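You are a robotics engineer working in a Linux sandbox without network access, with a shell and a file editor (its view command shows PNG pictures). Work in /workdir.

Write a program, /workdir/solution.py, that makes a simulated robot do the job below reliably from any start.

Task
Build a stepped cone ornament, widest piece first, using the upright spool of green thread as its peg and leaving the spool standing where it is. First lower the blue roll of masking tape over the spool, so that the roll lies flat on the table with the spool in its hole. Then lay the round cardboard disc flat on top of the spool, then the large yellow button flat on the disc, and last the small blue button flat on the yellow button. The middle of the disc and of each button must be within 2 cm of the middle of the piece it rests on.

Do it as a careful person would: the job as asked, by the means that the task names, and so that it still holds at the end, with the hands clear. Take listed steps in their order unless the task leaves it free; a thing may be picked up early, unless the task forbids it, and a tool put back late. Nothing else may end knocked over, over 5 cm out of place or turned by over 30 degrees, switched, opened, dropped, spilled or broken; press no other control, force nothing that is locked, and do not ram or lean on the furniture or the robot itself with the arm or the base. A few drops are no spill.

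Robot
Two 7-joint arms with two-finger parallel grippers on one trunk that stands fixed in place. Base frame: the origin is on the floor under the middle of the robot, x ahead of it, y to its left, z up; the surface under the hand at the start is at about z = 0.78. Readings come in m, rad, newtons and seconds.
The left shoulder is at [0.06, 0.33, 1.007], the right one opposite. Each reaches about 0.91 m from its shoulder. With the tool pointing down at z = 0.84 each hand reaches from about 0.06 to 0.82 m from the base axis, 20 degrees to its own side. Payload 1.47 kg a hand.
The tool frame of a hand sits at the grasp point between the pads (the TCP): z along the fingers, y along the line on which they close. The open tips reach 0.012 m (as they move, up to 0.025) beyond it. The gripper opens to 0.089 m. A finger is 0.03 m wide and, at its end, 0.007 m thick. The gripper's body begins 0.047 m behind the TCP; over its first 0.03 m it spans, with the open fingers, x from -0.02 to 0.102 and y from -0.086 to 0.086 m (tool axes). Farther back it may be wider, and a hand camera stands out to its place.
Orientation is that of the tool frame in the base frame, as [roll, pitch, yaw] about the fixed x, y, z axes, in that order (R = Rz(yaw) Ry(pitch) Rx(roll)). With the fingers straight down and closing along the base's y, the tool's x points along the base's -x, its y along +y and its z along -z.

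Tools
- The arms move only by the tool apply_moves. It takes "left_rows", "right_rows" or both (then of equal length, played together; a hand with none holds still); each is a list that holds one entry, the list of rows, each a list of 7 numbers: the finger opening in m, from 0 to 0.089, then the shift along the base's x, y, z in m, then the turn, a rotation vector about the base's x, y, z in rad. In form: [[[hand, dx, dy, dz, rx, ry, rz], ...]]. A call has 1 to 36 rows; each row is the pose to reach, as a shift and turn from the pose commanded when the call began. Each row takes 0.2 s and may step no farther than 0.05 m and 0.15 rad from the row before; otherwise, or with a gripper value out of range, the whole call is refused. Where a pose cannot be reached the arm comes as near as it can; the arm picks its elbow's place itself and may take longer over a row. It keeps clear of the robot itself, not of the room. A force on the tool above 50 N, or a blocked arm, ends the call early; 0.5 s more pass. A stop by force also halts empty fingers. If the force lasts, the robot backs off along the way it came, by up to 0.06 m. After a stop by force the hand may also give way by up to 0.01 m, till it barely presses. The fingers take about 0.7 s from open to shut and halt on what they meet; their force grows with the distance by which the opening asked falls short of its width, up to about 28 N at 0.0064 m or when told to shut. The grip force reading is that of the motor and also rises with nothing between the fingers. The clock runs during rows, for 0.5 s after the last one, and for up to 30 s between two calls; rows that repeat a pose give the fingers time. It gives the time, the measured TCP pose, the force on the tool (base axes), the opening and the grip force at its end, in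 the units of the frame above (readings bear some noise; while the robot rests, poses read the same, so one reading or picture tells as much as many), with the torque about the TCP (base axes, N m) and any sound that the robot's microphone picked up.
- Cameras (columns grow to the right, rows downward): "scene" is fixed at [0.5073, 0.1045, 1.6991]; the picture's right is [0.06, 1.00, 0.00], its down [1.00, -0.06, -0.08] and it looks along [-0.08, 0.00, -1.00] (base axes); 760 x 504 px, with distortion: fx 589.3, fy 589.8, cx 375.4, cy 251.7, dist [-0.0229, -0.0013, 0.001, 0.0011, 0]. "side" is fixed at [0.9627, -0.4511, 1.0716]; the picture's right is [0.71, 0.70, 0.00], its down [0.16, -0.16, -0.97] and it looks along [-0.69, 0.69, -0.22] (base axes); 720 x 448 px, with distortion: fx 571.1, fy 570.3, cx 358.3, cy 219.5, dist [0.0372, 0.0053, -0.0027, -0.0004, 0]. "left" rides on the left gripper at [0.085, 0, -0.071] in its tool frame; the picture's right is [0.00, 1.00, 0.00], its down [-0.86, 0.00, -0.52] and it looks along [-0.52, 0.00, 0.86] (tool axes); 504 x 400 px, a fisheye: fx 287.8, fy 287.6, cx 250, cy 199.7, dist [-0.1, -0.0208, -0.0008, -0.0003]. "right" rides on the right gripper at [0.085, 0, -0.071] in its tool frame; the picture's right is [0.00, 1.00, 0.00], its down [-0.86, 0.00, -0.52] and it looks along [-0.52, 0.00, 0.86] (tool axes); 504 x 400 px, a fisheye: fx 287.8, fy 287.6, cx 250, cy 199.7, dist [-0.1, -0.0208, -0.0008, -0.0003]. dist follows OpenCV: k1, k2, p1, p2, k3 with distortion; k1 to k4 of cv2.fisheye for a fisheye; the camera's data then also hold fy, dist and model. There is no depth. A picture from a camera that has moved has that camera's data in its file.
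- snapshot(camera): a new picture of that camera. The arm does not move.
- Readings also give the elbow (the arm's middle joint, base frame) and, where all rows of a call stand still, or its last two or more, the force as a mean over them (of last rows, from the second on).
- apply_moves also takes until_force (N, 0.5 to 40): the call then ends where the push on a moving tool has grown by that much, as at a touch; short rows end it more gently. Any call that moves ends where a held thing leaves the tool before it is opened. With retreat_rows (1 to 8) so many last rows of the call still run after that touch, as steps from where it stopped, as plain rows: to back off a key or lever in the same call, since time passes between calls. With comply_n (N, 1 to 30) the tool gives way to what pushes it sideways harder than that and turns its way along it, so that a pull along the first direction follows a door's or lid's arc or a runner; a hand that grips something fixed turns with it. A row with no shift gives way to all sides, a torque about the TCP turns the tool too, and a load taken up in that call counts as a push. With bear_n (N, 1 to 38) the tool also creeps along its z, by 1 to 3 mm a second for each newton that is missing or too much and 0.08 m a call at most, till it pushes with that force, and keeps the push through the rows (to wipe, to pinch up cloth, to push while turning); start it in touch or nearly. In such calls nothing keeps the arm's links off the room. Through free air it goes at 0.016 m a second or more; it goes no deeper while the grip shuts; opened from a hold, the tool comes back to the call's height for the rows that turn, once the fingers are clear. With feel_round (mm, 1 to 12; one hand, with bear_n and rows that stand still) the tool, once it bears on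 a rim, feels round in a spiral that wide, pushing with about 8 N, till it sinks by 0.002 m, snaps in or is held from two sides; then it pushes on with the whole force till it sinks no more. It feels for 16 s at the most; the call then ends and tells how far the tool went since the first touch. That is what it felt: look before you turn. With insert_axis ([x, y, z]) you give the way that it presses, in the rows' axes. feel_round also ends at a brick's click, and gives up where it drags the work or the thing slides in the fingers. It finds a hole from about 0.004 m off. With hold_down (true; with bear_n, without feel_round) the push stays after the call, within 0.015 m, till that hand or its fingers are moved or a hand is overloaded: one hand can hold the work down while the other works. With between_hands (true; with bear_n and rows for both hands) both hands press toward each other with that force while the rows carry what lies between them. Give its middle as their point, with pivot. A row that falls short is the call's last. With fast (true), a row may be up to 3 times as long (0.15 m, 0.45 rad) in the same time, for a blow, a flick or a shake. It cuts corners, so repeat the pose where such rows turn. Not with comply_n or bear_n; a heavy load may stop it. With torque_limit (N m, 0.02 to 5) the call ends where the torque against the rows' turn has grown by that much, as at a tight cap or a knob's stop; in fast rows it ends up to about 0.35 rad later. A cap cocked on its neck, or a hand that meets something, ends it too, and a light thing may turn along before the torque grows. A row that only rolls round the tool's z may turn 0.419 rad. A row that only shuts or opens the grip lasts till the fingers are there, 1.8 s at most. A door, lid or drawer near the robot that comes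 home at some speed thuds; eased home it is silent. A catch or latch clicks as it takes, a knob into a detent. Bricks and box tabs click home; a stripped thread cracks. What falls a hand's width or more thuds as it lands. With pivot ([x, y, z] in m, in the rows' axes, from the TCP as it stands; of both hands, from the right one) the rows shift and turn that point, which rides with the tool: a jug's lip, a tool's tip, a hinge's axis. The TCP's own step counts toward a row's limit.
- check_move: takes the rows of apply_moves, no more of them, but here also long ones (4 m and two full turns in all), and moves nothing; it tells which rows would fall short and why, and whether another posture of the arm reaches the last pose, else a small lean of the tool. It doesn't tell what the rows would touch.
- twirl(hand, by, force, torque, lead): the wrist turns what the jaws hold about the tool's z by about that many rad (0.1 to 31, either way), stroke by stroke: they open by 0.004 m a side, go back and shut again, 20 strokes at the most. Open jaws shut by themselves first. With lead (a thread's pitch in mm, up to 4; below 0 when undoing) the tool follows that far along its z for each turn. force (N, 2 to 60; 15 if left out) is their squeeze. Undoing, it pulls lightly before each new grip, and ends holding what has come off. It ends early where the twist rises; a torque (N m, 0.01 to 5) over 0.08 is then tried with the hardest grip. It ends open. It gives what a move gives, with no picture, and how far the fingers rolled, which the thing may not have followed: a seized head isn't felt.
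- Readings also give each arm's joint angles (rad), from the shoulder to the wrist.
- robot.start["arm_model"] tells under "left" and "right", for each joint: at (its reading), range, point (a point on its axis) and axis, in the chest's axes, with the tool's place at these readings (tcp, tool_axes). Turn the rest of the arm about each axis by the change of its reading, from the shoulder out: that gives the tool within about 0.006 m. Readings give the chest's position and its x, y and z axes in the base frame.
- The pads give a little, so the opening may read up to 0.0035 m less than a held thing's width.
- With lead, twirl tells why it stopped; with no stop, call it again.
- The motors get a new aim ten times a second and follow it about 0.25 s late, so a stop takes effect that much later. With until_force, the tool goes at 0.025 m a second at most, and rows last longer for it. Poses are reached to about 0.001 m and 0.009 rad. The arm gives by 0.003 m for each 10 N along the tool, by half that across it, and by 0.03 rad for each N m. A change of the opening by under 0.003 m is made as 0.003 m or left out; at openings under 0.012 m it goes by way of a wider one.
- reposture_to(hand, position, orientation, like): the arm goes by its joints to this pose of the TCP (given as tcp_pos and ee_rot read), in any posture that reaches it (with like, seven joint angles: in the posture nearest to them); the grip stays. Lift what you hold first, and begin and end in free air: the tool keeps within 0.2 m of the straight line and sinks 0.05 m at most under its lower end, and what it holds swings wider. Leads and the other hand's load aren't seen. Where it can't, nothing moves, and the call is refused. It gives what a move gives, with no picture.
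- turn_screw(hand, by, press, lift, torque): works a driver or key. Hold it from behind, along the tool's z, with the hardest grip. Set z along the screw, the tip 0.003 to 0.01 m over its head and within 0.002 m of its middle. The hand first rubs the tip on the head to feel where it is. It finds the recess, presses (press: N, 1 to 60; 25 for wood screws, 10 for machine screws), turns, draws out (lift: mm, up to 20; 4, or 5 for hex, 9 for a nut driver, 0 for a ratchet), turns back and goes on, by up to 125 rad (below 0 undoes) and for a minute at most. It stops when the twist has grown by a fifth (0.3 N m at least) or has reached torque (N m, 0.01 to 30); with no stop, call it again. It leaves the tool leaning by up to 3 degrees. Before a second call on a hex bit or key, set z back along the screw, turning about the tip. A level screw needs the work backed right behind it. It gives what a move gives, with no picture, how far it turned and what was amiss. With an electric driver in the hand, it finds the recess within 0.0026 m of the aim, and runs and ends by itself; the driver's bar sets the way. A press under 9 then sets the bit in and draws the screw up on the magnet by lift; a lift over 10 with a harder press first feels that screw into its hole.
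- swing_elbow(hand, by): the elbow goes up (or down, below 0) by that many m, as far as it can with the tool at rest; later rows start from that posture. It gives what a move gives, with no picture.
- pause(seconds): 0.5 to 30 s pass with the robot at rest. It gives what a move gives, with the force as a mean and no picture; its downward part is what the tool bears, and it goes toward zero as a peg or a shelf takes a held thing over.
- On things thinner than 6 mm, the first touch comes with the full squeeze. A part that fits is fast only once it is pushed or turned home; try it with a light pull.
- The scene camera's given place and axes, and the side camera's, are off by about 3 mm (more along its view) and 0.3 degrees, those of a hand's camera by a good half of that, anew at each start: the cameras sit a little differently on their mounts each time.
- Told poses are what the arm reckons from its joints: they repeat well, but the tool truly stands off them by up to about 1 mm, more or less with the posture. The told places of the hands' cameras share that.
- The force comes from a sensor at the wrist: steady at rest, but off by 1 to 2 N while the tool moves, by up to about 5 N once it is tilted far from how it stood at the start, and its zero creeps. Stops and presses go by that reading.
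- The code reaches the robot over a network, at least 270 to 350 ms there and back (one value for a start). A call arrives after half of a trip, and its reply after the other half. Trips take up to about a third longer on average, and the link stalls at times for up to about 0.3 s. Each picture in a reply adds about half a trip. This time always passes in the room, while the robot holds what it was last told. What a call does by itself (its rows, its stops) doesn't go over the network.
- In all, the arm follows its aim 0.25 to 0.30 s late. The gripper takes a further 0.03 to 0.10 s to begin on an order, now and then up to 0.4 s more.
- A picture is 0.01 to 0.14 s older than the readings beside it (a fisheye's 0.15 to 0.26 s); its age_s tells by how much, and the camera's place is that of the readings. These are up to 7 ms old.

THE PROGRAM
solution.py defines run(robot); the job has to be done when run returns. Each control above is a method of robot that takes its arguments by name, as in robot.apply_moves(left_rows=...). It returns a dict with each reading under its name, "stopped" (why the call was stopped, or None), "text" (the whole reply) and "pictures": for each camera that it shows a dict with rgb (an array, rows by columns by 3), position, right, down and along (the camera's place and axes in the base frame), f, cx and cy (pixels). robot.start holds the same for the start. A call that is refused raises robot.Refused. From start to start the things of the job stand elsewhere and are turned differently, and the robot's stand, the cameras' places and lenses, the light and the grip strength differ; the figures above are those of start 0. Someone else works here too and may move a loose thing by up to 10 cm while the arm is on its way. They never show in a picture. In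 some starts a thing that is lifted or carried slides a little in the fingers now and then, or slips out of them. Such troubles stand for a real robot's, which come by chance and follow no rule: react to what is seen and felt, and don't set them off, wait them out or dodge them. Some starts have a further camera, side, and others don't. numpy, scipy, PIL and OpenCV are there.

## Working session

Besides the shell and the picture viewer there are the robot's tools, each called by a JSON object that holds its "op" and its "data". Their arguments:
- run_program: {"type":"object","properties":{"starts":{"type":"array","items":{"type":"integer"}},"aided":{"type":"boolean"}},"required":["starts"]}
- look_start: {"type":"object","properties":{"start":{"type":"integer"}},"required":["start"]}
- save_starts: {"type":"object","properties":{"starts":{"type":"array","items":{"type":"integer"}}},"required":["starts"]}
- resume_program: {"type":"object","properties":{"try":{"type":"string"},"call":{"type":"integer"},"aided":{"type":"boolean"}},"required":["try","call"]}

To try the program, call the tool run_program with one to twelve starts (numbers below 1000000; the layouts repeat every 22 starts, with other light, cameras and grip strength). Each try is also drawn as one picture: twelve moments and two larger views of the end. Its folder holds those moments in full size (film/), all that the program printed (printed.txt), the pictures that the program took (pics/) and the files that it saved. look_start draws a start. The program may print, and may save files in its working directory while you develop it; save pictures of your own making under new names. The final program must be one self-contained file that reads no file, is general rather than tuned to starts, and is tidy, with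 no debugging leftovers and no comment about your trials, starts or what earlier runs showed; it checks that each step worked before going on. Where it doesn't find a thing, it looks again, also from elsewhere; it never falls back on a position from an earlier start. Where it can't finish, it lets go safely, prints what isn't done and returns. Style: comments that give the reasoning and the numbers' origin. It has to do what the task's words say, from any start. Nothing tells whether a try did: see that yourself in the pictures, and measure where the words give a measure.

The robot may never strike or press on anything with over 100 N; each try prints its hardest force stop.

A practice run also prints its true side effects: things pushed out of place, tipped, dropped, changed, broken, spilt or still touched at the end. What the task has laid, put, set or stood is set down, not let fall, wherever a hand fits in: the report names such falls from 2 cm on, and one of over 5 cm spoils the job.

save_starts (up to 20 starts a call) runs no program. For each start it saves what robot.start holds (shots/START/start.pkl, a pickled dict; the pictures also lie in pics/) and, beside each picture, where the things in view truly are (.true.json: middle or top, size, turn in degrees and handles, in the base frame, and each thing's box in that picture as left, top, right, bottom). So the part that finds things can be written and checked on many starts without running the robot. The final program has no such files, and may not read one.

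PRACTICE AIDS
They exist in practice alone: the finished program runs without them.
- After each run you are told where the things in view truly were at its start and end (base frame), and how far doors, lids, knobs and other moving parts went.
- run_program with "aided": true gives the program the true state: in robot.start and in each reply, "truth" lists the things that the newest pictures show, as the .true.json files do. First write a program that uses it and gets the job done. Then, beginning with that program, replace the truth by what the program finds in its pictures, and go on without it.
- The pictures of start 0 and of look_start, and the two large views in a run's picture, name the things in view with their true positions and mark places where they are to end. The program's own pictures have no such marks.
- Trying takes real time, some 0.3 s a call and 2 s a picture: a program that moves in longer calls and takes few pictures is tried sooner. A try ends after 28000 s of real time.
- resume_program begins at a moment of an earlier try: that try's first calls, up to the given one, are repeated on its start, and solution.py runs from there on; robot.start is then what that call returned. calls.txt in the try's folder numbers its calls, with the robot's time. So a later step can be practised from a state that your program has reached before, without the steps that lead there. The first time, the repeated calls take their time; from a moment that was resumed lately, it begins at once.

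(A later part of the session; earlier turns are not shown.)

View /tmp/a.png

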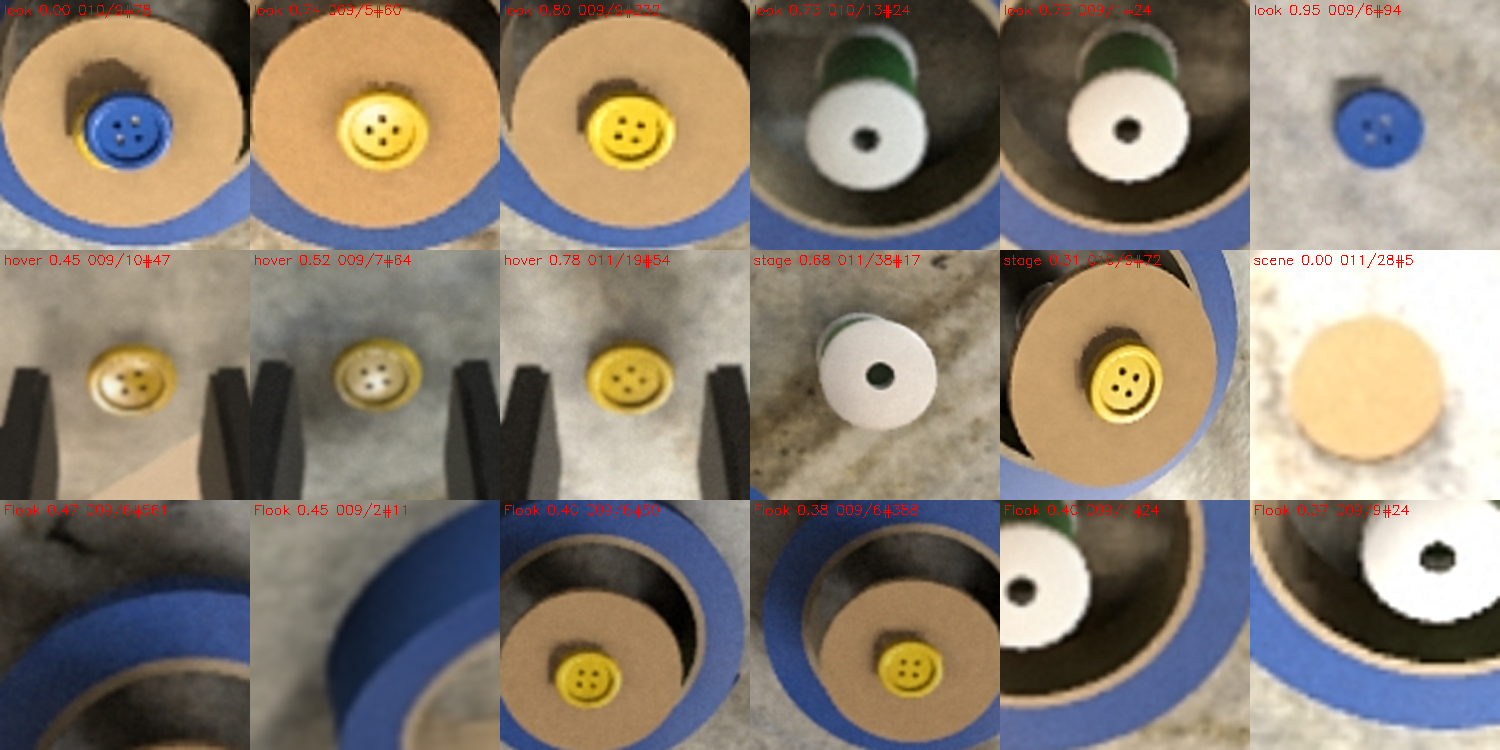

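```bash
cd /workdir && cat dev/main.py | sed -n 1,480p
```

```text
"""Builds the stepped cone: the roll round the spool, then the disc and the two buttons on top.

The program keeps a record of where each piece was last seen and always does the next thing that
this record calls for. A piece counts as placed only once it has been seen in its place, so one
that slips, or that someone moves, is simply looked for and fetched again.

Lengths are in m and angles in rad, in the base frame unless said otherwise.
"""
from collections import namedtuple
from itertools import islice

import cv2
import numpy as np
from scipy.spatial.transform import Rotation

UP = np.array([0.0, 0.0, 1.0])
TABLE_Z = 0.78  # as the task gives it; the fingertips feel for the exact height before each pinch

# The pieces' measured sizes. bore is the radius where the colour of the top face begins (the roll's
# card core, the spool's hole); wall is the upright part of the rim (a button's rim is rounded).
Piece = namedtuple("Piece", "name colour radius bore height wall")
SPOOL = Piece("spool", "white", 0.014, 0.003, 0.043, 0.043)
ROLL = Piece("roll of tape", "blue", 0.056, 0.0415, 0.025, 0.025)
DISC = Piece("cardboard disc", "tan", 0.030, 0.0, 0.004, 0.004)
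YELLOW = Piece("yellow button", "yellow", 0.0104, 0.0, 0.004, 0.0015)
BLUE = Piece("blue button", "blue", 0.0104, 0.0, 0.004, 0.0015)
PIECES = (SPOOL, ROLL, DISC, YELLOW, BLUE)
BASE = {ROLL: SPOOL, DISC: SPOOL, YELLOW: DISC, BLUE: YELLOW}  # in the task's order
ROLL_HOLE = 0.038

CARRY_Z = TABLE_Z + 0.065  # a carried piece's underside: 14 mm over the yellow button on the stack
LOOK_Z = TABLE_Z + 0.13    # the TCP when looking or travelling: the camera then covers about 0.3 m
# What the two arms can reach, roughly: middle and half sides.
AREA_MIDDLE, AREA_HALF = np.array([0.52, 0.0, TABLE_Z]), (0.36, 0.54)


class GiveUp(Exception):
    """The job can't be finished."""


class Slipped(Exception):
    """The held piece has left the fingers."""


class Blocked(Exception):
    """An arm was stopped, or fell short, where it should have moved freely."""


def apart(a, b):
    """Distance as seen from above."""
    return np.linalg.norm((a - b)[..., :2], axis=-1)


def heading(yaw):
    return np.array([np.cos(yaw), np.sin(yaw), 0.0])


def at_height(point, z):
    return np.array([point[0], point[1], z])


# ------------------------------------------------------------------------------------------ seeing

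# quality runs from 0 (only a guess) to 1 (the whole outline is there, filled with the right colour).
# A piece in plain view scores over 0.75, one partly behind a finger over 0.5. Chance patterns reach
# 0.5, so what is seen from afar serves only as a guess. Glare can bring a piece down to 0.3, which is
# still enough to tell it from the bare place where it has just been seen.
Sighting = namedtuple("Sighting", "quality centre normal")
CLEAR, PARTLY, FAINT = 0.7, 0.45, 0.25
NOTHING = Sighting(0.0, AREA_MIDDLE, UP)


def best_of(found):
    return max(found, key=lambda seen: seen.quality, default=NOTHING)


def is_level(seen):
    return seen.normal[2] > np.cos(0.12)  # a few times the noise of a measured tilt


def grid(middle, half, z, cell):
    """A level raster of points. Sampled in a picture, it gives a plan view at that height."""
    xs, ys = (m + cell * np.arange(-round(h / cell), round(h / cell) + 1)
              for m, h in zip(middle, np.broadcast_to(half, 2)))
    return np.stack(np.meshgrid(xs, ys, [z], indexing="ij"), -1)[:, :, 0]


class View:
    """A picture with its camera. Colours are given relative to the table's, which cancels the cast
    of the light and of the camera."""

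    def __init__(self, picture, table_colour=None):
        self.lens = picture
        self.eye = np.array(picture["position"], float)
        self.axes = np.array([picture[key] for key in ("right", "down", "along")], float)
        # The blur quiets the grain, and the small lift keeps colour ratios finite in black parts.
        self.image = cv2.GaussianBlur(picture["rgb"].astype(np.float32), (0, 0), 0.8) + 4
        if table_colour is None:
            # Most of what lies just ahead of the robot is bare table; the dark fingers are left out.
            samples = self.sample(grid((0.6, 0.0), (0.2, 0.3), TABLE_Z, 0.006)).reshape(-1, 3)
            samples = samples[samples[:, 1] > 80]
            table_colour = np.median(samples if len(samples) > 200 else self.image.reshape(-1, 3), 0)
        self.table_colour = table_colour
        # Cutting all channels where the first one saturates keeps overexposed white from turning blue.
        self.image = np.minimum(self.image / table_colour, 255 / table_colour.max())

    def pixel_size(self, point):
        return np.linalg.norm(point - self.eye) / self.lens["f"]

    def sample(self, points):
        """The colours at a 2-D array of points in the room (OpenCV's lens models); NaN if out of view."""
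        x, y, z = np.moveaxis((points - self.eye) @ self.axes.T, -1, 0)
        k, off_axis = self.lens["dist"], np.hypot(x, y) + 1e-9
        angle = np.arctan2(off_axis, z)
        if self.lens["model"] == "fisheye":
            scale = angle * np.polyval([*k[::-1], 1], angle ** 2) / off_axis
            a, b = x * scale, y * scale
        else:
            x, y = x / z, y / z
            r2 = x * x + y * y
            scale = 1 + r2 * (k[0] + r2 * (k[1] + r2 * k[4]))
            a = x * scale + 2 * k[2] * x * y + k[3] * (r2 + 2 * x * x)
            b = y * scale + 2 * k[3] * x * y + k[2] * (r2 + 2 * y * y)
        # Beyond 1.15 rad the fisheye's picture is black and the lens models fold back on themselves.
        column = np.where(angle < 1.15, self.lens["cx"] + self.lens["f"] * a, -9)
        row = self.lens["cy"] + self.lens["fy"] * b
        return cv2.remap(self.image, column.astype(np.float32), row.astype(np.float32),
                         cv2.INTER_LINEAR, borderValue=(np.nan,) * 3)


def has_colour(samples, colour):
    """Tests u = log(red/green) and v = log(blue/green), which shade hardly changes.

    Measured (u, v): blue (-0.37, 0.58), yellow (0.1, -1.1), card (0.17, -0.25), thread (-0.55, -0.5),
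    the table's veins up to (0.06, -0.21). The limits lie near the table's side, as glare bleaches.
    """
    red, green, blue = np.moveaxis(np.log(samples), -1, 0)
    u, v = red - green, blue - green
    if colour == "blue":
        return (v - u > 0.28) & (v > 0.14) & (u < 0.03)
    if colour == "yellow":
        return (v < np.where(green > 0.1, -0.25, -0.42)) & (u > 0.25 * v) & (u < -0.3 * v)
    if colour == "tan":
        return (u + 0.25 * v > 0.055) & (u < 0.5) & (v < -0.08) & (v > -0.7)
    if colour == "green":
        return (u < -0.18) & (v < -0.1)
    # White or grey, and not darker than deep shade: the spool's top and the bare table.
    return (u > -0.14) & (u + 0.25 * v < 0.07) & (abs(v) < 0.3) & (green > -1.2)


def spokes(normal):
    """60 directions round a rim that lies square to normal."""
    first = np.cross(normal, [1.0, 0.0, 0.0])
    first /= np.linalg.norm(first)
    angle = np.linspace(0, 2 * np.pi, 60, endpoint=False)[:, None]
    return np.cos(angle) * first + np.sin(angle) * np.cross(normal, first)


def leverage(view, points, outward, normal):
    """For edge points in a plane: how far each seems to move outward in it, per m that it truly moves."""
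    ray = points - view.eye
    return outward - np.outer(np.sum(outward * ray, 1) / (ray @ normal), normal)


def edge_gaps(view, piece, centre, normal, size, span):
    """Looks for the strongest edge within span pixels of the expected outline, spoke by spoke.

    Returns the gaps in pixels, how they depend on (size, x, y, z, two tilts), and which are real.
    """
    outward = spokes(normal)
    top = centre + normal * piece.wall / 2
    radius = np.full(len(outward), piece.radius)
    # Where the wall faces the camera the outline is the lower rim. The spool's white top stands out
    # against its own thread, so its upper rim is used all round.
    lower = (outward @ (view.eye - top) > piece.radius) & (piece is not SPOOL)
    if piece is ROLL:  # where the tape meets the core there is a second circle
        radius = np.r_[radius, np.full(len(outward), piece.bore)]
        lower = np.r_[lower, np.zeros(len(outward), bool)]
        outward = np.vstack([outward, outward])
    rim = top + size * radius[:, None] * outward - np.outer(lower, normal * piece.wall)
    pixel = view.pixel_size(top)
    steps = np.arange(-span - 1, span + 1.1, 0.5)
    line = view.sample(rim[:, None] + pixel * steps[:, None] * outward[:, None])
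    # Colour differences weigh more than brightness, so that a rim beats its own shadow.
    line = line @ np.array([[4, -4, 0], [0, -2.5, 2.5], [0, 0.7, 0]]).T / line.mean((1, 2), keepdims=True)
    change = np.nan_to_num(np.linalg.norm(line[:, 4:] - line[:, :-4], axis=2))
    # An edge is a peak of the change that stands above the grain.
    peak = change[:, 1:-1] * (change[:, 1:-1] >= np.maximum(np.maximum(change[:, :-2], change[:, 2:]), 0.15))
    pull = leverage(view, rim, outward, normal)
    slope = np.column_stack([radius, pull, np.cross(rim - centre, pull)[:, :2]]) / pixel
    return steps[3 + peak.argmax(1)], slope, peak.any(1)


def fit(views, piece, centre, normal=UP, free=False, spans=(6, 4, 3)):
    """Pulls the piece's outline onto the edges in the pictures and rates the result.

    Height and tilt stay as given unless free, which takes two views. The size may vary: a size that
    comes out wrong tells that the piece is nearer or farther than assumed.
    """
    count, size = 6 if free else 3, 1.0
    stiffness = np.array([1e3, 1e4, 1e4, 1e4, 10, 10])[:count]  # 1 / (3 %, 1 cm, 0.3 rad) squared
    for span in spans:
        gap, slope, real = map(np.concatenate, zip(*(edge_gaps(view, piece, centre, normal, size, span)
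                                                     for view in views)))
        step, a = np.zeros(6), slope[:, :count]
        for tolerance in (span, span / 2, 1.5, 1.5, 1.5):  # edges of other things lose their weight
            weight = real / (1 + ((gap - slope @ step) / tolerance) ** 2) ** 2
            wanted = a.T @ (gap * weight)
            wanted[0] += stiffness[0] * (1 - size)
            step[:count] = np.linalg.solve(a.T @ (a * weight[:, None]) + np.diag(stiffness), wanted)
        size, centre = size + step[0], centre + step[1:4]
        normal = normal + np.cross([*step[4:], 0], normal)
        normal /= np.linalg.norm(normal)
    pixels = piece.radius / views[-1].pixel_size(centre)
    outline = np.mean(real & (abs(gap - slope @ step) < 0.8 + 0.01 * pixels))
    # Allowed for: 2 % in the piece's size, 3 mm in its distance and 0.3 px in the edges.
    allowed = 0.02 + 0.003 / np.linalg.norm(centre - views[-1].eye)
    misfit = max(0, (abs(size - 1) - allowed) * pixels - 0.3)
    # Of five rings on the top face the best two count: glare or a smaller piece may hide the others.
    radii = np.linspace(piece.bore, piece.radius, 12)[4:11, None, None]
    face = centre + normal * piece.height / 2 + radii * spokes(normal)
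    fill = np.mean([np.sort(has_colour(view.sample(face), piece.colour).mean(1))[-2:] for view in views])
    return Sighting(outline * fill / (1 + misfit ** 2), centre, normal)


def ring_mean(plan, inner, outer, cell):
    """The mean of a plan view over a ring around each of its points."""
    n = int(np.ceil(outer / cell))
    radius = cell * np.hypot(*np.mgrid[-n:n + 1, -n:n + 1])
    ring = ((radius >= inner) & (radius <= outer)).astype(np.float32)
    return cv2.filter2D(plan.astype(np.float32), -1, ring / ring.sum(), borderType=cv2.BORDER_REPLICATE)


def candidates(views, piece, foot, middle, half):
    """Likely centres within half of middle, the best first, for a piece whose underside is at foot."""
    cell = 0.001 if piece is SPOOL else 0.002
    points = grid(middle, np.add(half, piece.radius), foot + piece.height, cell)
    if piece is SPOOL:  # a dark hole in an even white face
        white = np.nan_to_num(views[0].sample(points).min(2))
        face = ring_mean(white, 0.0065, 0.0105, cell)
        rough = np.sqrt(abs(ring_mean(white ** 2, 0.0065, 0.0105, cell) - face ** 2))
        score = (face - ring_mean(white, 0, 0.0015, cell) - 3 * rough) / (face + 0.1)
    else:  # the right colour on the top face, and little of it just beside
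        mask = np.mean([has_colour(view.sample(points), piece.colour) for view in views], 0)
        score = ring_mean(mask, piece.bore, piece.radius, cell)
        score -= 0.5 * ring_mean(mask, piece.radius + 0.002, piece.radius + 0.008, cell)
        if piece is ROLL:
            score -= ring_mean(mask, piece.bore - 0.008, piece.bore - 0.001, cell)
    for _ in range(60):
        i, j = np.unravel_index(score.argmax(), score.shape)
        if score[i, j] < 0.12:
            return
        yield points[i, j] - UP * piece.height / 2
        cv2.circle(score, (int(j), int(i)), 6, -1.0, -1)


def spool_sighting(view, centre):
    """Rates a supposed spool. Its white rim may fade into the table, so the thread counts for more."""
    seen = fit([view], SPOOL, centre, spans=(3,))  # a wider search would stray to the spool's foot
    ray = view.eye - centre
    toward = heading(np.arctan2(ray[1], ray[0]))
    # Halfway up, the side is hidden by neither the top nor the roll: green across, but not beside.
    across = np.array([[-0.006, -0.003, 0.003, 0.006], [-0.023, -0.02, 0.02, 0.023]])[..., None]
    green = has_colour(view.sample(centre + 0.011 * toward + across * np.cross(UP, toward)), "green").mean(1)
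    # The quarter of the rim that has thread behind it always shows.
    quality = green[0] * (1 - green[1]) * np.interp(seen.quality, [0, 0.25, 1], [0, 0.8, 1])
    if ray @ toward < 0.36 * ray[2]:  # within 20 degrees of its axis the top may hide the thread
        quality = max(quality, seen.quality)
    return seen._replace(quality=quality)


def level_sightings(view, piece, foot, middle, half):
    """Where the piece may be lying level with its underside at foot."""
    centres = candidates([view], piece, foot, middle, half)
    if piece is SPOOL:  # any dark speck on white is a candidate, so all of them are tried
        return [spool_sighting(view, centre) for centre in centres]
    return [fit([view], piece, centre) for centre in islice(centres, 6)]


def leaning_sighting(views, piece, middle):
    """The piece at any height and tilt, from several views: for one that has come down askew."""
    tilts = [UP] + [0.82 * UP + 0.57 * heading(a) for a in np.arange(6) * np.pi / 3]  # 35 degrees
    found = []
    for foot in TABLE_Z + np.arange(0, 0.05, 0.01):
        for centre in islice(candidates(views, piece, foot, middle, 0.08), 2):
            found += [fit(views, piece, centre, tilt, free=True, spans=(10, 6, 4, 3)) for tilt in tilts]
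    return best_of(found)


# ------------------------------------------------------------------------------------------ moving

# yaw is where the hand's camera side faces, unwrapped; lean tips the fingers from the vertical that
# way, which extends the reach and keeps both fingertips at one height.
Pose = namedtuple("Pose", "pos yaw lean")
WIDE = 0.089
PAD = 0.015  # half a finger's width


def tool_axes(yaw, lean):
    return Rotation.from_euler("xyz", [np.pi, -lean, yaw])


def raised(pose, by):
    return pose._replace(pos=pose.pos + by * UP)


def tip_reach(opening):
    """How far the tips stand beyond the TCP: an arc through the task's 12 mm (open) and 25 mm."""
    return np.sqrt(0.055 ** 2 - ((opening - 0.017) / 2) ** 2) - 0.0297


def tip_drop(opening, lean):
    """How far the tips' lowest corner is under the TCP."""
    return tip_reach(opening) * np.cos(lean) + PAD * np.sin(lean)


class Arm:
    """Turns absolute poses into rows, which count from the pose last commanded."""

    def __init__(self, robot, side):
        self.robot, self.side, self.reply = robot, side, robot.start
        self.sign = 1 if side == "left" else -1
        self.shoulder = np.array([0.06, 0.33 * self.sign, 1.007])
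        self.opening = WIDE
        self.held_width = None
        self.mount_errors = []
        self.sync()

    def read(self, what):
        return self.reply[f"{self.side}_{what}"]

    def sync(self):
        """Takes the measured pose as the commanded one, as the robot does when it is stopped."""
        pos = np.array(self.read("tcp_pos"))
        _, pitch, yaw = self.read("ee_rot")
        # Of yaws a full turn apart take the one that the last joint shows, so as to turn off its stops.
        rough = self.azimuth(pos) + self.sign * self.read("joint angles")[6]
        self.pose = Pose(pos, yaw + 2 * np.pi * np.round((rough - yaw) / (2 * np.pi)), -pitch)
        self.axes = Rotation.from_euler("xyz", self.read("ee_rot"))

    def azimuth(self, point):
        return np.arctan2(point[1] - self.shoulder[1], point[0] - self.shoulder[0])

    def reaches(self, pose):
        """By the arm model the wrist is 0.247 behind the TCP and 0.076 off its axis, and gets 0.645
        from the shoulder. 11 mm of that are kept for corrections."""
        along = heading(pose.yaw) * np.sin(pose.lean) - UP * np.cos(pose.lean)
        wrist = pose.pos - 0.247 * along - self.shoulder
        axial = wrist @ along
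        return np.hypot(axial, np.linalg.norm(wrist - axial * along) - 0.076) < 0.634

    def drawn_in(self, pose):
        while not self.reaches(pose):
            pose = pose._replace(pos=pose.pos - 0.005 * heading(self.azimuth(pose.pos)))
        return pose

    def move(self, *poses, opening=None, step=0.04, until_force=None):
        """Goes straight from pose to pose. Returns True if until_force ended it at a touch."""
        if opening is not None:
            self.opening = opening
        path, last = [], self.pose
        for pose in poses:
            turn = np.hypot(pose.yaw - last.yaw, pose.lean - last.lean)
            n = int(np.ceil(max(1, np.linalg.norm(pose.pos - last.pos) / step, turn / 0.135)))
            path += [Pose(*(a + (b - a) * k / n for a, b in zip(last, pose))) for k in range(1, n + 1)]
            last = pose
        # 22 rows of at most 0.135 rad stay under half a turn, where a rotation vector is unique.
        for first in range(0, len(path), 22):
            if self.play(path[first:first + 22], until_force):
                return True
        return False

    def play(self, path, until_force):
        rows = [np.r_[self.opening, pose.pos - self.pose.pos,
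                      (tool_axes(pose.yaw, pose.lean) * self.axes.inv()).as_rotvec()].tolist()
                for pose in path]
        guard = {"until_force": until_force} if until_force else {}
        self.reply = self.robot.apply_moves(**{f"{self.side}_rows": [rows]}, **guard)
        self.pose, self.axes = path[-1], tool_axes(path[-1].yaw, path[-1].lean)
        stop = self.reply["stopped"] or ""
        touched = "as was asked" in stop
        if touched:  # guarded moves go straight down, so only the height has changed
            self.pose = self.pose._replace(pos=at_height(self.pose.pos, self.read("tcp_pos")[2]))
        elif stop or "out of reach" in self.reply["text"]:
            self.sync()
        # The force reading dips when a piece only slides; the fingers close in when it is gone.
        if self.held_width and ("held thing" in stop or self.read("grip_width") < self.held_width - 0.004):
            self.held_width = None
            raise Slipped
        if not touched and np.linalg.norm(self.pose.pos - path[-1].pos) > 0.003:
            raise Blocked
        return touched

    def travel(self, pose, opening=WIDE):
        """Takes the empty hand up, across and down, well above the things on the table."""
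        up, over = (self.drawn_in(raised(p, max(0, LOOK_Z - p.pos[2]))) for p in (self.pose, pose))
        self.move(up, over, pose, opening=opening)

    def park(self):
        """To the side: clear of the other arm and out of the fixed cameras' way."""
        rest = Pose(np.array([0.30, 0.48 * self.sign, 1.05]), 0.0, 0.0)
        if np.linalg.norm(self.pose.pos - rest.pos) > 0.01:
            self.travel(rest)

    def release(self):
        """Opens by 4 mm a side (the spool is close behind a finger in the roll) and lifts straight off."""
        if self.opening < self.read("grip_width") + 0.003:
            self.held_width = None
            self.move(self.pose, opening=min(WIDE, self.read("grip_width") + 0.008))
        if self.pose.pos[2] < LOOK_Z - 0.02:
            slow = [raised(self.pose, by) for by in (0.004, 0.008, 0.014)]
            self.move(*slow, self.drawn_in(raised(self.pose, max(0.02, LOOK_Z - 0.03 - self.pose.pos[2]))),
                      step=0.015)

    def let_go_safely(self):
        """Lowers whatever is held until it rests, then releases it."""
        try:
            if self.held_width:
                self.move(raised(self.pose, TABLE_Z - self.pose.pos[2]), step=0.002, until_force=3)
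        except (Slipped, Blocked):
            pass
        self.release()

    def calibrate(self, view):
        """Corrects the view's eye by where the camera really sits on the hand, up to 6 mm off.

        The open fingers are the target: two straight edges of each one's outline, as measured in
        the plane of the tips (tool x, y and the way out of the finger) for the nominal camera.
        """
        if self.read("grip_width") > WIDE - 0.001:
            edges = [(x, 0.046, 0.0, -1.0) for x in (-0.008, -0.002, 0.004)]
            edges += [(x, 0.0637 - 0.75 * x, 0.6, 0.8) for x in (0.003, 0.0055, 0.008)]
            edges = np.vstack([edges, np.multiply(edges, (1, -1, 1, -1))])
            axes = Rotation.from_euler("xyz", self.read("ee_rot"))
            points = self.read("tcp_pos") + axes.apply(np.insert(edges[:, :2], 2, tip_reach(WIDE), 1))
            outward = axes.apply(np.insert(edges[:, 2:], 2, 0, 1))
            steps = np.linspace(-0.005, 0.005, 101)
            line = view.sample(points[:, None] + steps[:, None] * outward[:, None]).sum(2)
            rise = line[:, 10:] - line[:, :-10]
            gap = steps[5 + rise.argmax(1)]
            pull = leverage(view, points, outward, axes.apply(UP))
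            error = np.linalg.lstsq(pull, -gap, rcond=None)[0]
            if abs(gap + pull @ error).max() < 0.0006:  # else the background has confused an edge
                self.mount_errors.append(axes.inv().apply(error))
        if self.mount_errors:
            view.eye = view.eye + self.axes.apply(np.median(self.mount_errors, 0))


# ---------------------------------------------------------------------------------------- gripping

# The fingers' openings before the grip, on the piece, and as ordered. The roll is too wide for the
# hand and is taken by its wall. The others are pinched across: they are stiff enough for that, and
# an order 8 mm under the width gives the full squeeze and shows plainly when the piece is gone.
Jaws = namedtuple("Jaws", "before width order")
JAWS = {ROLL: Jaws(0.034, 0.020, 0.0), DISC: Jaws(0.070, 0.060, 0.052),
        YELLOW: Jaws(0.032, 0.022, 0.014), BLUE: Jaws(0.032, 0.022, 0.014)}
# ahead, left, up: where the TCP is from the middle of the piece's underside, along the hand's yaw.
Grip = namedtuple("Grip", "arm lean ahead left up")
Plan = namedtuple("Plan", "cost grip shift pick place")


def grips(arm, piece):
    """The ways to hold the piece, each with its cost and the piece's shift along the pads."""
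    width = JAWS[piece].width
    for lean in np.radians(np.arange(0, 22, 3)):
        if piece is ROLL:
            # The tips go to 6 mm over the table, leaving 19 mm of wall between the pads. The flat pads
            # bear at radius 35 and 56 mm; 1 mm more keeps the inner finger farther from the spool.
            for left in (0.0465, -0.0465):
                yield 3 * lean, 0.0, Grip(arm, lean, -PAD * np.sin(lean), left, 0.006 + tip_drop(width, lean))
            continue
        # A 4 mm rim is only caught with the tips brushing the surface, and a leaning pad gets that low
        # only near its rear corner. Other shifts let the pads keep off a neighbour.
        usual = min(0.010, 0.06 * lean)
        for shift in (usual, usual - 0.003, usual + 0.002) if lean else (0.0, 0.006, -0.006, 0.011, -0.011):
            ahead = shift * np.cos(lean) - (tip_reach(width) - 0.002) * np.sin(lean)
            yield (3 * lean + 20 * abs(shift - usual), shift,
                   Grip(arm, lean, ahead, 0.0, tip_drop(width, lean) - 0.0002))
```

```bash
cd /workdir && sed -n 481,1000p dev/main.py
```

```text
def grip_pose(grip, spot, yaw):
    """The hand's pose when the middle of the held piece's underside is at spot."""
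    offset = grip.ahead * heading(yaw) + grip.left * heading(yaw + np.pi / 2) + grip.up * UP
    return Pose(spot + offset, yaw, grip.lean)


def footprint(piece, pose):
    """Points of the patches that the two fingers sweep; a finger with its backing is 14 mm thick."""
    jaws = JAWS[piece]
    across = np.linspace(jaws.width / 2, jaws.before / 2 + 0.014, 3)
    along = np.linspace(-PAD, PAD, 3) + tip_reach(jaws.width) * np.sin(pose.lean)
    points = (along[:, None, None] * heading(pose.yaw)
              + np.r_[across, -across][:, None] * heading(pose.yaw + np.pi / 2))
    return pose.pos + points.reshape(-1, 3)


# ----------------------------------------------------------------------------------------- the job

class Job:
    def __init__(self, robot):
        self.robot = robot
        self.arms = [Arm(robot, "left"), Arm(robot, "right")]
        self.table_colours = {}
        for camera, picture in robot.start["pictures"].items():
            view = View(picture)
            self.table_colours[camera] = view.table_colour
            for arm in self.arms:
                if arm.side == camera:
                    arm.calibrate(view)
        self.at = {}  # the record: a Sighting for each piece
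        self.misses = {piece: [] for piece in BASE}  # plans that failed since the piece was last held
        self.room = None
        self.near_edge = np.inf  # the least x at which a piece has been seen lying on the table
        self.moves_left = 30  # four do the job; taking it all apart and rebuilding takes about ten

    # What the record says

    def is_sure(self, piece):
        return piece in self.at and self.at[piece].quality > 0

    def record(self, piece, seen):
        self.at[piece] = seen
        self.near_edge = min(self.near_edge, seen.centre[0] - piece.radius)

    def doubt(self, piece):
        self.at[piece] = self.at[piece]._replace(quality=0.0)

    def foot(self, piece):
        return self.at[piece].centre[2] - piece.height / 2

    def top(self, piece):
        return self.at[piece].centre[2] + piece.height / 2

    def seat(self, piece):
        """Where the middle of the piece's underside belongs."""
        return at_height(self.at[BASE[piece]].centre, TABLE_Z if piece is ROLL else self.top(BASE[piece]))

    def is_placed(self, piece):
        """The task allows 20 mm, but the stack stands on a spool of radius 14 mm: allow half of that."""
        if not (self.is_sure(piece) and self.is_sure(BASE[piece]) and is_level(self.at[piece])):
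            return False
        seat = self.seat(piece)
        return (abs(self.foot(piece) - seat[2]) < 0.003
                and apart(self.at[piece].centre, seat) < (0.012 if piece is ROLL else 0.007))

    def not_done(self):
        """The pieces from the first one on that is not in its place."""
        pieces = list(BASE)
        while pieces and self.is_placed(pieces[0]):
            pieces.pop(0)
        return pieces

    def lying_over(self, piece):
        """The pieces that are above this one and overlap it, the highest first."""
        centre = self.at[piece].centre
        over = [other for other in self.at
                if other not in (piece, SPOOL) and self.foot(other) > centre[2]
                and apart(self.at[other].centre, centre) < other.radius + piece.radius - 0.002]
        return sorted(over, key=self.top, reverse=True)

    def gaps(self, piece, points, z):
        """The room between the points and each other piece that stands higher than z."""
        gaps = {}
        for other, seen in self.at.items():
            if other is not piece and self.top(other) > z + 0.002:
                distance = apart(points, seen.centre)
                gap = distance - other.radius
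                gaps[other] = np.maximum(gap, ROLL_HOLE - distance) if other is ROLL else gap
        return gaps

    def is_screened(self, piece, centre, eye):
        """True if a taller piece stands between a camera and this piece."""
        ray = centre + np.linspace(0, 0.5, 21)[:, None] * (eye - centre)
        return any(gap < 0.003 for point in ray for gap in self.gaps(piece, point, point[2]).values())

    def room_at(self, points):
        """The distance to the nearest thing that is no part of the job."""
        corner, cell, room = self.room
        index = np.clip(np.round((points - corner)[..., :2] / cell).astype(int), 0, np.subtract(room.shape, 1))
        return room[index[..., 0], index[..., 1]]

    # Looking

    def picture(self, camera):
        return View(self.robot.snapshot(camera=camera)["pictures"][camera], self.table_colours[camera])

    def hand_picture(self, arm):
        view = self.picture(arm.side)
        arm.calibrate(view)
        return view

    def use(self, arm):
        for other in self.arms:
            if other is not arm:
                other.park()

    def arm_for(self, point):
        """The arm that best reaches both the point and the spool, else the one nearer the point."""
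        spool = self.at[SPOOL].centre if SPOOL in self.at else point
        arm = min(self.arms, key=lambda a: max(apart(a.shoulder, point), apart(a.shoulder, spool)))
        if apart(arm.shoulder, point) < 0.78:  # its reach with the greatest lean
            return arm
        return min(self.arms, key=lambda a: apart(a.shoulder, point))

    def look_over(self, point, turn=0.0, z=LOOK_Z):
        arm = self.arm_for(point)
        self.use(arm)
        pose = Pose(at_height(point, z), arm.azimuth(point) + turn, 0.0)
        while not (arm.reaches(pose) or turn or pose.lean > 0.25):
            pose = pose._replace(lean=pose.lean + 0.05)
        arm.travel(arm.drawn_in(pose))
        return self.hand_picture(arm)

    def sight(self, view, piece, middle, half):
        """The best level sighting: on the table, or on one of the pieces that come before it."""
        found = level_sightings(view, piece, TABLE_Z, middle, half)
        for base in PIECES[:PIECES.index(piece)]:
            if piece is not ROLL and base in self.at:
                centre = self.at[base].centre
                hole = ROLL_HOLE - 0.4 * piece.radius if base is ROLL else 0.0  # farther in, it would tip
                found += [seen for seen in level_sightings(view, piece, self.top(base), centre, base.radius)
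                          if hole <= apart(seen.centre, centre) < base.radius]
        best = best_of(found)
        # Of sightings on one line of sight the highest is right: what it rests on would hide the others.
        ray = (best.centre - view.eye) / np.linalg.norm(best.centre - view.eye)
        alike = [seen for seen in found if seen.quality > 0.6 * best.quality
                 and np.linalg.norm(np.cross(seen.centre - best.centre, ray)) < 0.004]
        highest = max(alike, key=lambda seen: (round(seen.centre[2], 4), seen.quality), default=best)
        return highest._replace(quality=best.quality)

    def recheck(self, view, piece, least=FAINT):
        """Measures the piece anew where the record has it. False if it is not there."""
        known = self.at[piece]
        if is_level(known):
            found = level_sightings(view, piece, self.foot(piece), known.centre, 0.008)
        else:
            found = [fit([view], piece, known.centre, known.normal)]
        seen = best_of(seen for seen in found if apart(seen.centre, known.centre) < 0.008)
        if seen.quality > PARTLY and self.is_sure(piece):
            self.at[piece] = seen
        return seen.quality > least

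    def note(self, view, middle):
        """Updates the record from a close view, far enough round middle to cover a shift of 10 cm."""
        unseen = []
        for piece in PIECES:
            seen = self.sight(view, piece, middle, 0.13)
            below = piece in self.at and apart(self.at[piece].centre, middle) < 0.06
            if seen.quality > CLEAR:
                # A slanting view is the less exact, so it counts only if it brings news.
                if below or not self.is_sure(piece) or apart(seen.centre, self.at[piece].centre) > 0.008:
                    self.record(piece, seen)
            elif below and piece is not SPOOL:  # a fallen piece may hide it; it is checked before use
                unseen.append(piece)
        for piece in unseen:
            hidden = any(other.radius >= piece.radius for other in self.lying_over(piece))
            if not hidden and not self.recheck(view, piece, PARTLY):
                self.doubt(piece)

    def survey(self):
        """First guesses for the pieces, and a map of the free table, from the fixed overhead camera."""
        self.use(None)
        view = self.picture("scene")
        cell = 0.004
        points = grid(AREA_MIDDLE, np.add(AREA_HALF, 0.06), TABLE_Z, cell)
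        taken = ~has_colour(view.sample(points), "white")
        for piece in PIECES:
            seen = best_of(level_sightings(view, piece, TABLE_Z, AREA_MIDDLE, AREA_HALF))
            if seen.quality > CLEAR:
                self.record(piece, seen._replace(quality=0.0))
                # The record follows the pieces, so they are left off the map; tall ones look wider.
                taken &= apart(points, seen.centre) > piece.radius + 0.006 + piece.height / 2
        taken = cv2.morphologyEx(taken.astype(np.uint8), cv2.MORPH_OPEN, np.ones((2, 2)))  # drop specks
        self.room = points[0, 0], cell, cell * cv2.distanceTransform(1 - taken, cv2.DIST_L2, 5)

    def wide_views(self):
        """Ever more pictures of the whole area: the fixed cameras, then the hands from high up."""
        self.use(None)
        for camera in ("scene", "side"):
            if camera in self.table_colours:
                yield self.picture(camera)
        for x, y in ((0.6, 0.2), (0.35, 0.2), (0.6, -0.2), (0.35, -0.2)):
            yield self.look_over(np.array([x, y, TABLE_Z]), z=TABLE_Z + 0.25)

    def guesses(self, piece):
        if piece in self.at:
            yield self.at[piece].centre
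        for view in self.wide_views():
            seen = self.sight(view, piece, AREA_MIDDLE, AREA_HALF)
            if seen.quality > PARTLY:
                yield seen.centre

    def examine(self, piece, guess):
        """Looks closely, from up to three sides, until the piece is seen clearly."""
        if piece in self.at:
            self.doubt(piece)
        # After two misses the piece may not be lying as level as a single view suggests.
        thorough = len(self.misses.get(piece, ())) >= 2
        views = []
        for turn in (0.0, 1.0, -1.0):
            views.append(self.look_over(guess, turn))
            self.note(views[-1], guess)
            if self.is_sure(piece) and not thorough:
                return True
        if piece is not SPOOL:
            seen = leaning_sighting(views, piece, guess)
            if seen.quality > (self.at[piece].quality if self.is_sure(piece) else PARTLY):
                self.at[piece] = seen
        return self.is_sure(piece)

    def find(self, piece):
        """Finds the piece anew with a hand's camera: where it was last, or failing that, anywhere."""
        tried = []
        for guess in self.guesses(piece):
            if all(apart(guess, other) > 0.03 for other in tried):
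                if self.examine(piece, guess):
                    return True
                tried.append(guess)
        self.at.pop(piece, None)
        return False

    # Planning

    def best_pose(self, piece, grip, spot, yaws=None, avoid=()):
        """(cost, pose) for holding the piece at spot with the fingers as clear as can be, or None."""
        azimuth, options = grip.arm.azimuth(spot), []
        for yaw in azimuth + np.radians(np.arange(-90, 91, 15)) if yaws is None else yaws:
            pose = grip_pose(grip, spot, yaw)
            if grip.arm.reaches(raised(pose, CARRY_Z - spot[2])):
                points = footprint(piece, pose)
                # 12 mm from the pieces is ample. The map is up to 12 mm off, so it gets 25 mm.
                cost = sum(100 * max(0, 0.012 - gap.min()) for gap in self.gaps(piece, points, spot[2]).values())
                cost += 30 * max(0, 0.025 - self.room_at(points).min()) + 0.15 * abs(yaw - azimuth)
                options.append((cost + 0.15 * sum(abs(yaw - other) < 0.4 for other in avoid), pose))
        return min(options, key=lambda option: option[0], default=None)

    def plan(self, piece, goal):
        """The best arm and grip that serve both where the piece is and at goal; None if there is none."""
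        seen, misses, plans = self.at[piece], self.misses[piece], []
        for arm in self.arms:
            source, yaws = at_height(seen.centre, self.foot(piece)), None
            if not is_level(seen):  # close along its one level diameter, a little under the middle
                source[2] = max(TABLE_Z, source[2] - 0.003)
                turn = np.arctan2(seen.normal[1], seen.normal[0]) - arm.azimuth(source)
                yaws = [arm.azimuth(source) + (turn + np.pi / 2) % np.pi - np.pi / 2]
            for cost, shift, grip in grips(arm, piece):
                pick = self.best_pose(piece, grip, source, yaws, [miss.pick.yaw for miss in misses])
                place = pick and self.best_pose(piece, grip, goal)
                if place:
                    cost += pick[0] + place[0] + 0.1 * sum(miss.shift == shift for miss in misses)
                    cost += 0.1 * (arm is not self.arm_for(source))
                    # The roll had best trail the hand, for it is to reach the spool hand first.
                    cost += 0.1 * (grip.left * (source - goal) @ heading(place[1].yaw + np.pi / 2) > 0)
                    plans.append(Plan(cost, grip, shift, pick[1], place[1]))
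        return min(plans, key=lambda plan: plan.cost, default=None)

    def hindrance(self, piece, plan):
        """A piece that has to go before this one can be taken: one on top, or under the fingers."""
        over = self.lying_over(piece)
        if over:
            return over[0]
        gaps = self.gaps(piece, footprint(piece, plan.pick), plan.pick.pos[2] - plan.grip.up)
        near = sorted((other for other in gaps if other is not SPOOL and gaps[other].min() < 0.012),
                      key=lambda other: gaps[other].min())
        return near[0] if near and min(gap.min() for gap in gaps.values()) < 0 else None

    def free_spot(self, piece, arm):
        """A bare place near the piece, off the stack, that this arm and the spool's arm both reach."""
        points = grid(AREA_MIDDLE, (0.22, 0.4), TABLE_Z, 0.01).reshape(-1, 3)
        spool = self.at[SPOOL].centre
        # The floor can look like the table, so the table is trusted only as far as pieces have lain on it.
        room = np.min([self.room_at(points), points[:, 0] - self.near_edge, apart(points, spool) - ROLL.radius,
                       *self.gaps(piece, points, TABLE_Z).values()], 0)
        cost = apart(points, self.at[piece].centre) + 20 * np.maximum(0, piece.radius + 0.045 - room)
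        for reacher in (arm, self.arm_for(spool)):  # an upright hand gets 0.70 from its shoulder
            cost += 50 * np.maximum(0, apart(points, reacher.shoulder) - 0.68)
        return points[cost.argmin()]

    # Handling

    def pick(self, piece, plan):
        """Grips the piece. False if it is no longer there or the fingers did not get it."""
        arm, pose, jaws, known = plan.grip.arm, plan.pick, JAWS[piece], self.at[piece]
        self.use(arm)
        arm.travel(raised(pose, CARRY_Z + plan.grip.up - pose.pos[2]), opening=jaws.before)
        hover = raised(pose, piece.height + 0.012 + piece.radius * np.linalg.norm(known.normal[:2]))
        if hover.pos[2] < arm.pose.pos[2] and arm.move(hover, step=0.005, until_force=4):
            return False
        view = self.hand_picture(arm)
        if not (self.recheck(view, piece) or self.is_screened(piece, known.centre, view.eye)):
            return False
        pose = pose._replace(pos=pose.pos + at_height(self.at[piece].centre - known.centre, 0))
        arm.move(pose._replace(pos=at_height(pose.pos, arm.pose.pos[2])))
        if piece is ROLL:
            if arm.move(pose, step=0.004, until_force=4):
                return False
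        else:
            # Feel for the surface. The tips advance as they close, so they meet it under the grip pose.
            touch = raised(pose, tip_drop(jaws.before, pose.lean) - tip_drop(jaws.width, pose.lean))
            arm.move(raised(touch, 0.006), step=0.005, until_force=4)
            touched = arm.move(raised(touch, -0.003), step=0.001, until_force=2)
            higher = arm.pose.pos[2] - touch.pos[2] if touched else 0.0005  # no touch: the piece overhangs
            if higher > 0.003:  # the tips stand on a piece
                return False
            arm.move(raised(pose, higher))
        arm.move(arm.pose, opening=jaws.order)
        if abs(arm.read("grip_width") - jaws.width) > 0.004:
            return False
        arm.held_width = arm.read("grip_width")
        return True

    def lower(self, piece, grip, pose, hang):
        """Lowers the piece from just above pose. True if it came to rest on something about there."""
        arm = grip.arm
        near = raised(pose, 0.008 + hang)
        if arm.pose.pos[2] > near.pos[2] + 0.001:
            arm.move(near, step=0.005, until_force=3)
        # 2 N is just above the sensor's error in motion; more presses a sagging or tilted piece level.
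        force = 5 if piece is ROLL or hang > 0.003 else 2
        touched = arm.move(raised(pose, -0.004), step=0.001, until_force=force)
        return touched and arm.pose.pos[2] < pose.pos[2] + 0.012 + hang

    def lay_on_stack(self, piece, plan):
        """Stops beside the stack to check the base, then sets the piece on it. False if that fails."""
        grip, base, goal = plan.grip, BASE[piece], self.seat(piece)
        arm, yaw = grip.arm, plan.place.yaw
        # From 60 degrees off the near side, neither the fingers nor the piece hide the base. The roll
        # comes hand first, since it may sag on its far side.
        side = -np.sign(grip.left) or np.copysign(1, (arm.pose.pos - goal) @ heading(yaw + np.pi / 2))
        beside = goal + (ROLL.radius + min(piece.radius, DISC.radius) + 0.01) * heading(yaw + side * 2 * np.pi / 3)
        self.carry(grip, arm.drawn_in(grip_pose(grip, at_height(beside, CARRY_Z), yaw)))
        if self.recheck(self.hand_picture(arm), base):
            pose = grip_pose(grip, self.seat(piece), yaw)
            arm.move(raised(pose, CARRY_Z - TABLE_Z if piece is ROLL else 0.008), step=0.025)
            if self.lower(piece, grip, pose, 0.0):
                return True
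        self.doubt(base)
        return False

    def carry(self, grip, pose):
        """Lifts the piece straight up, gently at first, to the height of pose and takes it there."""
        arm = grip.arm
        rise = pose.pos[2] - arm.pose.pos[2]
        up = arm.drawn_in(raised(arm.pose, rise))
        arm.move(*[raised(arm.pose, by) for by in (0.004, 0.012) if by < rise], up, up, pose, step=0.03)

    def lay_on_table(self, piece, grip, spot, hang):
        option = self.best_pose(piece, grip, spot)
        if option is None:
            return False
        self.carry(grip, grip.arm.drawn_in(raised(option[1], CARRY_Z - TABLE_Z + hang)))
        return self.lower(piece, grip, option[1], hang)

    def transfer(self, piece, plan, spot=None):
        """Takes the piece to its place in the stack, or to spot on the table. True if it was set down.

        If the stack turns out not to be as recorded, the piece goes to a free spot instead.
        """
        self.moves_left -= 1
        if self.moves_left < 0:
            raise GiveUp(f"the {piece.name} would not stay in the hand or in its place")
        grip, arm, done = plan.grip, plan.grip.arm, False
        hang = piece.radius * np.linalg.norm(self.at[piece].normal[:2])  # of a tilted piece's low edge
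        self.misses[piece].append(plan)
        try:
            if self.pick(piece, plan):
                self.misses[piece].clear()
                done = self.lay_on_table(piece, grip, spot, hang) if spot is not None else self.lay_on_stack(piece, plan)
                done = done or self.lay_on_table(piece, grip, self.free_spot(piece, arm), hang)
        except Slipped:
            print(f"The {piece.name} slipped out of the fingers.")
        except Blocked:
            print(f"The {arm.side} arm was held up.")
        if self.misses[piece]:
            self.doubt(piece)
        else:  # wherever it has got to, it is to be looked for under the hand
            under = arm.pose.pos - grip_pose(grip, np.zeros(3), arm.pose.yaw).pos
            self.at[piece] = Sighting(0.0, at_height(under, (under[2] if done else TABLE_Z) + piece.height / 2), UP)
        if done:
            arm.release()
        else:
            arm.let_go_safely()
        return done

    def put_aside(self, piece, waiting=()):
        """Lays a piece that has just been found level on a free spot, after whatever hinders that."""
        done = False
        while not done:
            spot = self.free_spot(piece, self.arm_for(self.at[piece].centre))
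            plan = self.plan(piece, spot)
            if plan is None:
                raise GiveUp(f"the {piece.name} is out of reach")
            other = self.hindrance(piece, plan)
            if other is None or other in waiting:
                done = self.transfer(piece, plan, spot)
            elif self.find(other):
                self.put_aside(other, (*waiting, piece))
            if not self.find(piece):
                return

    def advance(self, piece):
        """Does the next thing toward getting a piece that has just been found into its place."""
        seat = self.seat(piece)
        in_the_way = [other for other in PIECES[PIECES.index(piece) + 1:]
                      if other in self.at and self.top(other) > seat[2] + 0.001
                      and apart(self.at[other].centre, seat) < piece.radius + other.radius + 0.01]
        plan = self.plan(piece, seat) if is_level(self.at[piece]) else None
        if in_the_way:
            if self.find(in_the_way[0]):
                self.put_aside(in_the_way[0])
        elif plan is None or self.hindrance(piece, plan):
            self.put_aside(piece)  # from there it lies level and free, for the spool's arm
        else:
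            self.transfer(piece, plan)

    def build(self):
        self.survey()
        opened_for = None
        for _ in range(100):
            if not self.is_sure(SPOOL) and not self.find(SPOOL):
                raise GiveUp("the spool can't be found standing upright")
            if not self.not_done():
                return
            piece = self.not_done()[0]
            found = self.find(piece)
            if self.not_done()[:1] != [piece]:
                continue  # the look has shown that it is in place, or that an earlier piece is not
            if found:
                if piece is opened_for:
                    opened_for = None
                self.advance(piece)
            elif piece in (YELLOW, BLUE) and piece is not opened_for and self.find(ROLL):
                opened_for = piece  # the one place that no camera sees is in the roll, under the disc
                self.put_aside(ROLL)
                self.examine(piece, self.at[SPOOL].centre)
            else:
                raise GiveUp(f"the {piece.name} can't be found")
        raise GiveUp("the stack doesn't stay as it is built")


def run(robot):
    job = Job(robot)
    try:
        job.build()
        print("The ornament is built.")
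    except (GiveUp, Blocked, robot.Refused) as trouble:
        print(f"Stopped, as {str(trouble) or 'an arm is held up'}.",
              "Not in place:", ", ".join(piece.name for piece in job.not_done()))
    for arm in job.arms:
        try:
            arm.let_go_safely()
            arm.park()
        except (Blocked, robot.Refused):
            print(f"The {arm.side} arm could not be parked.")
```

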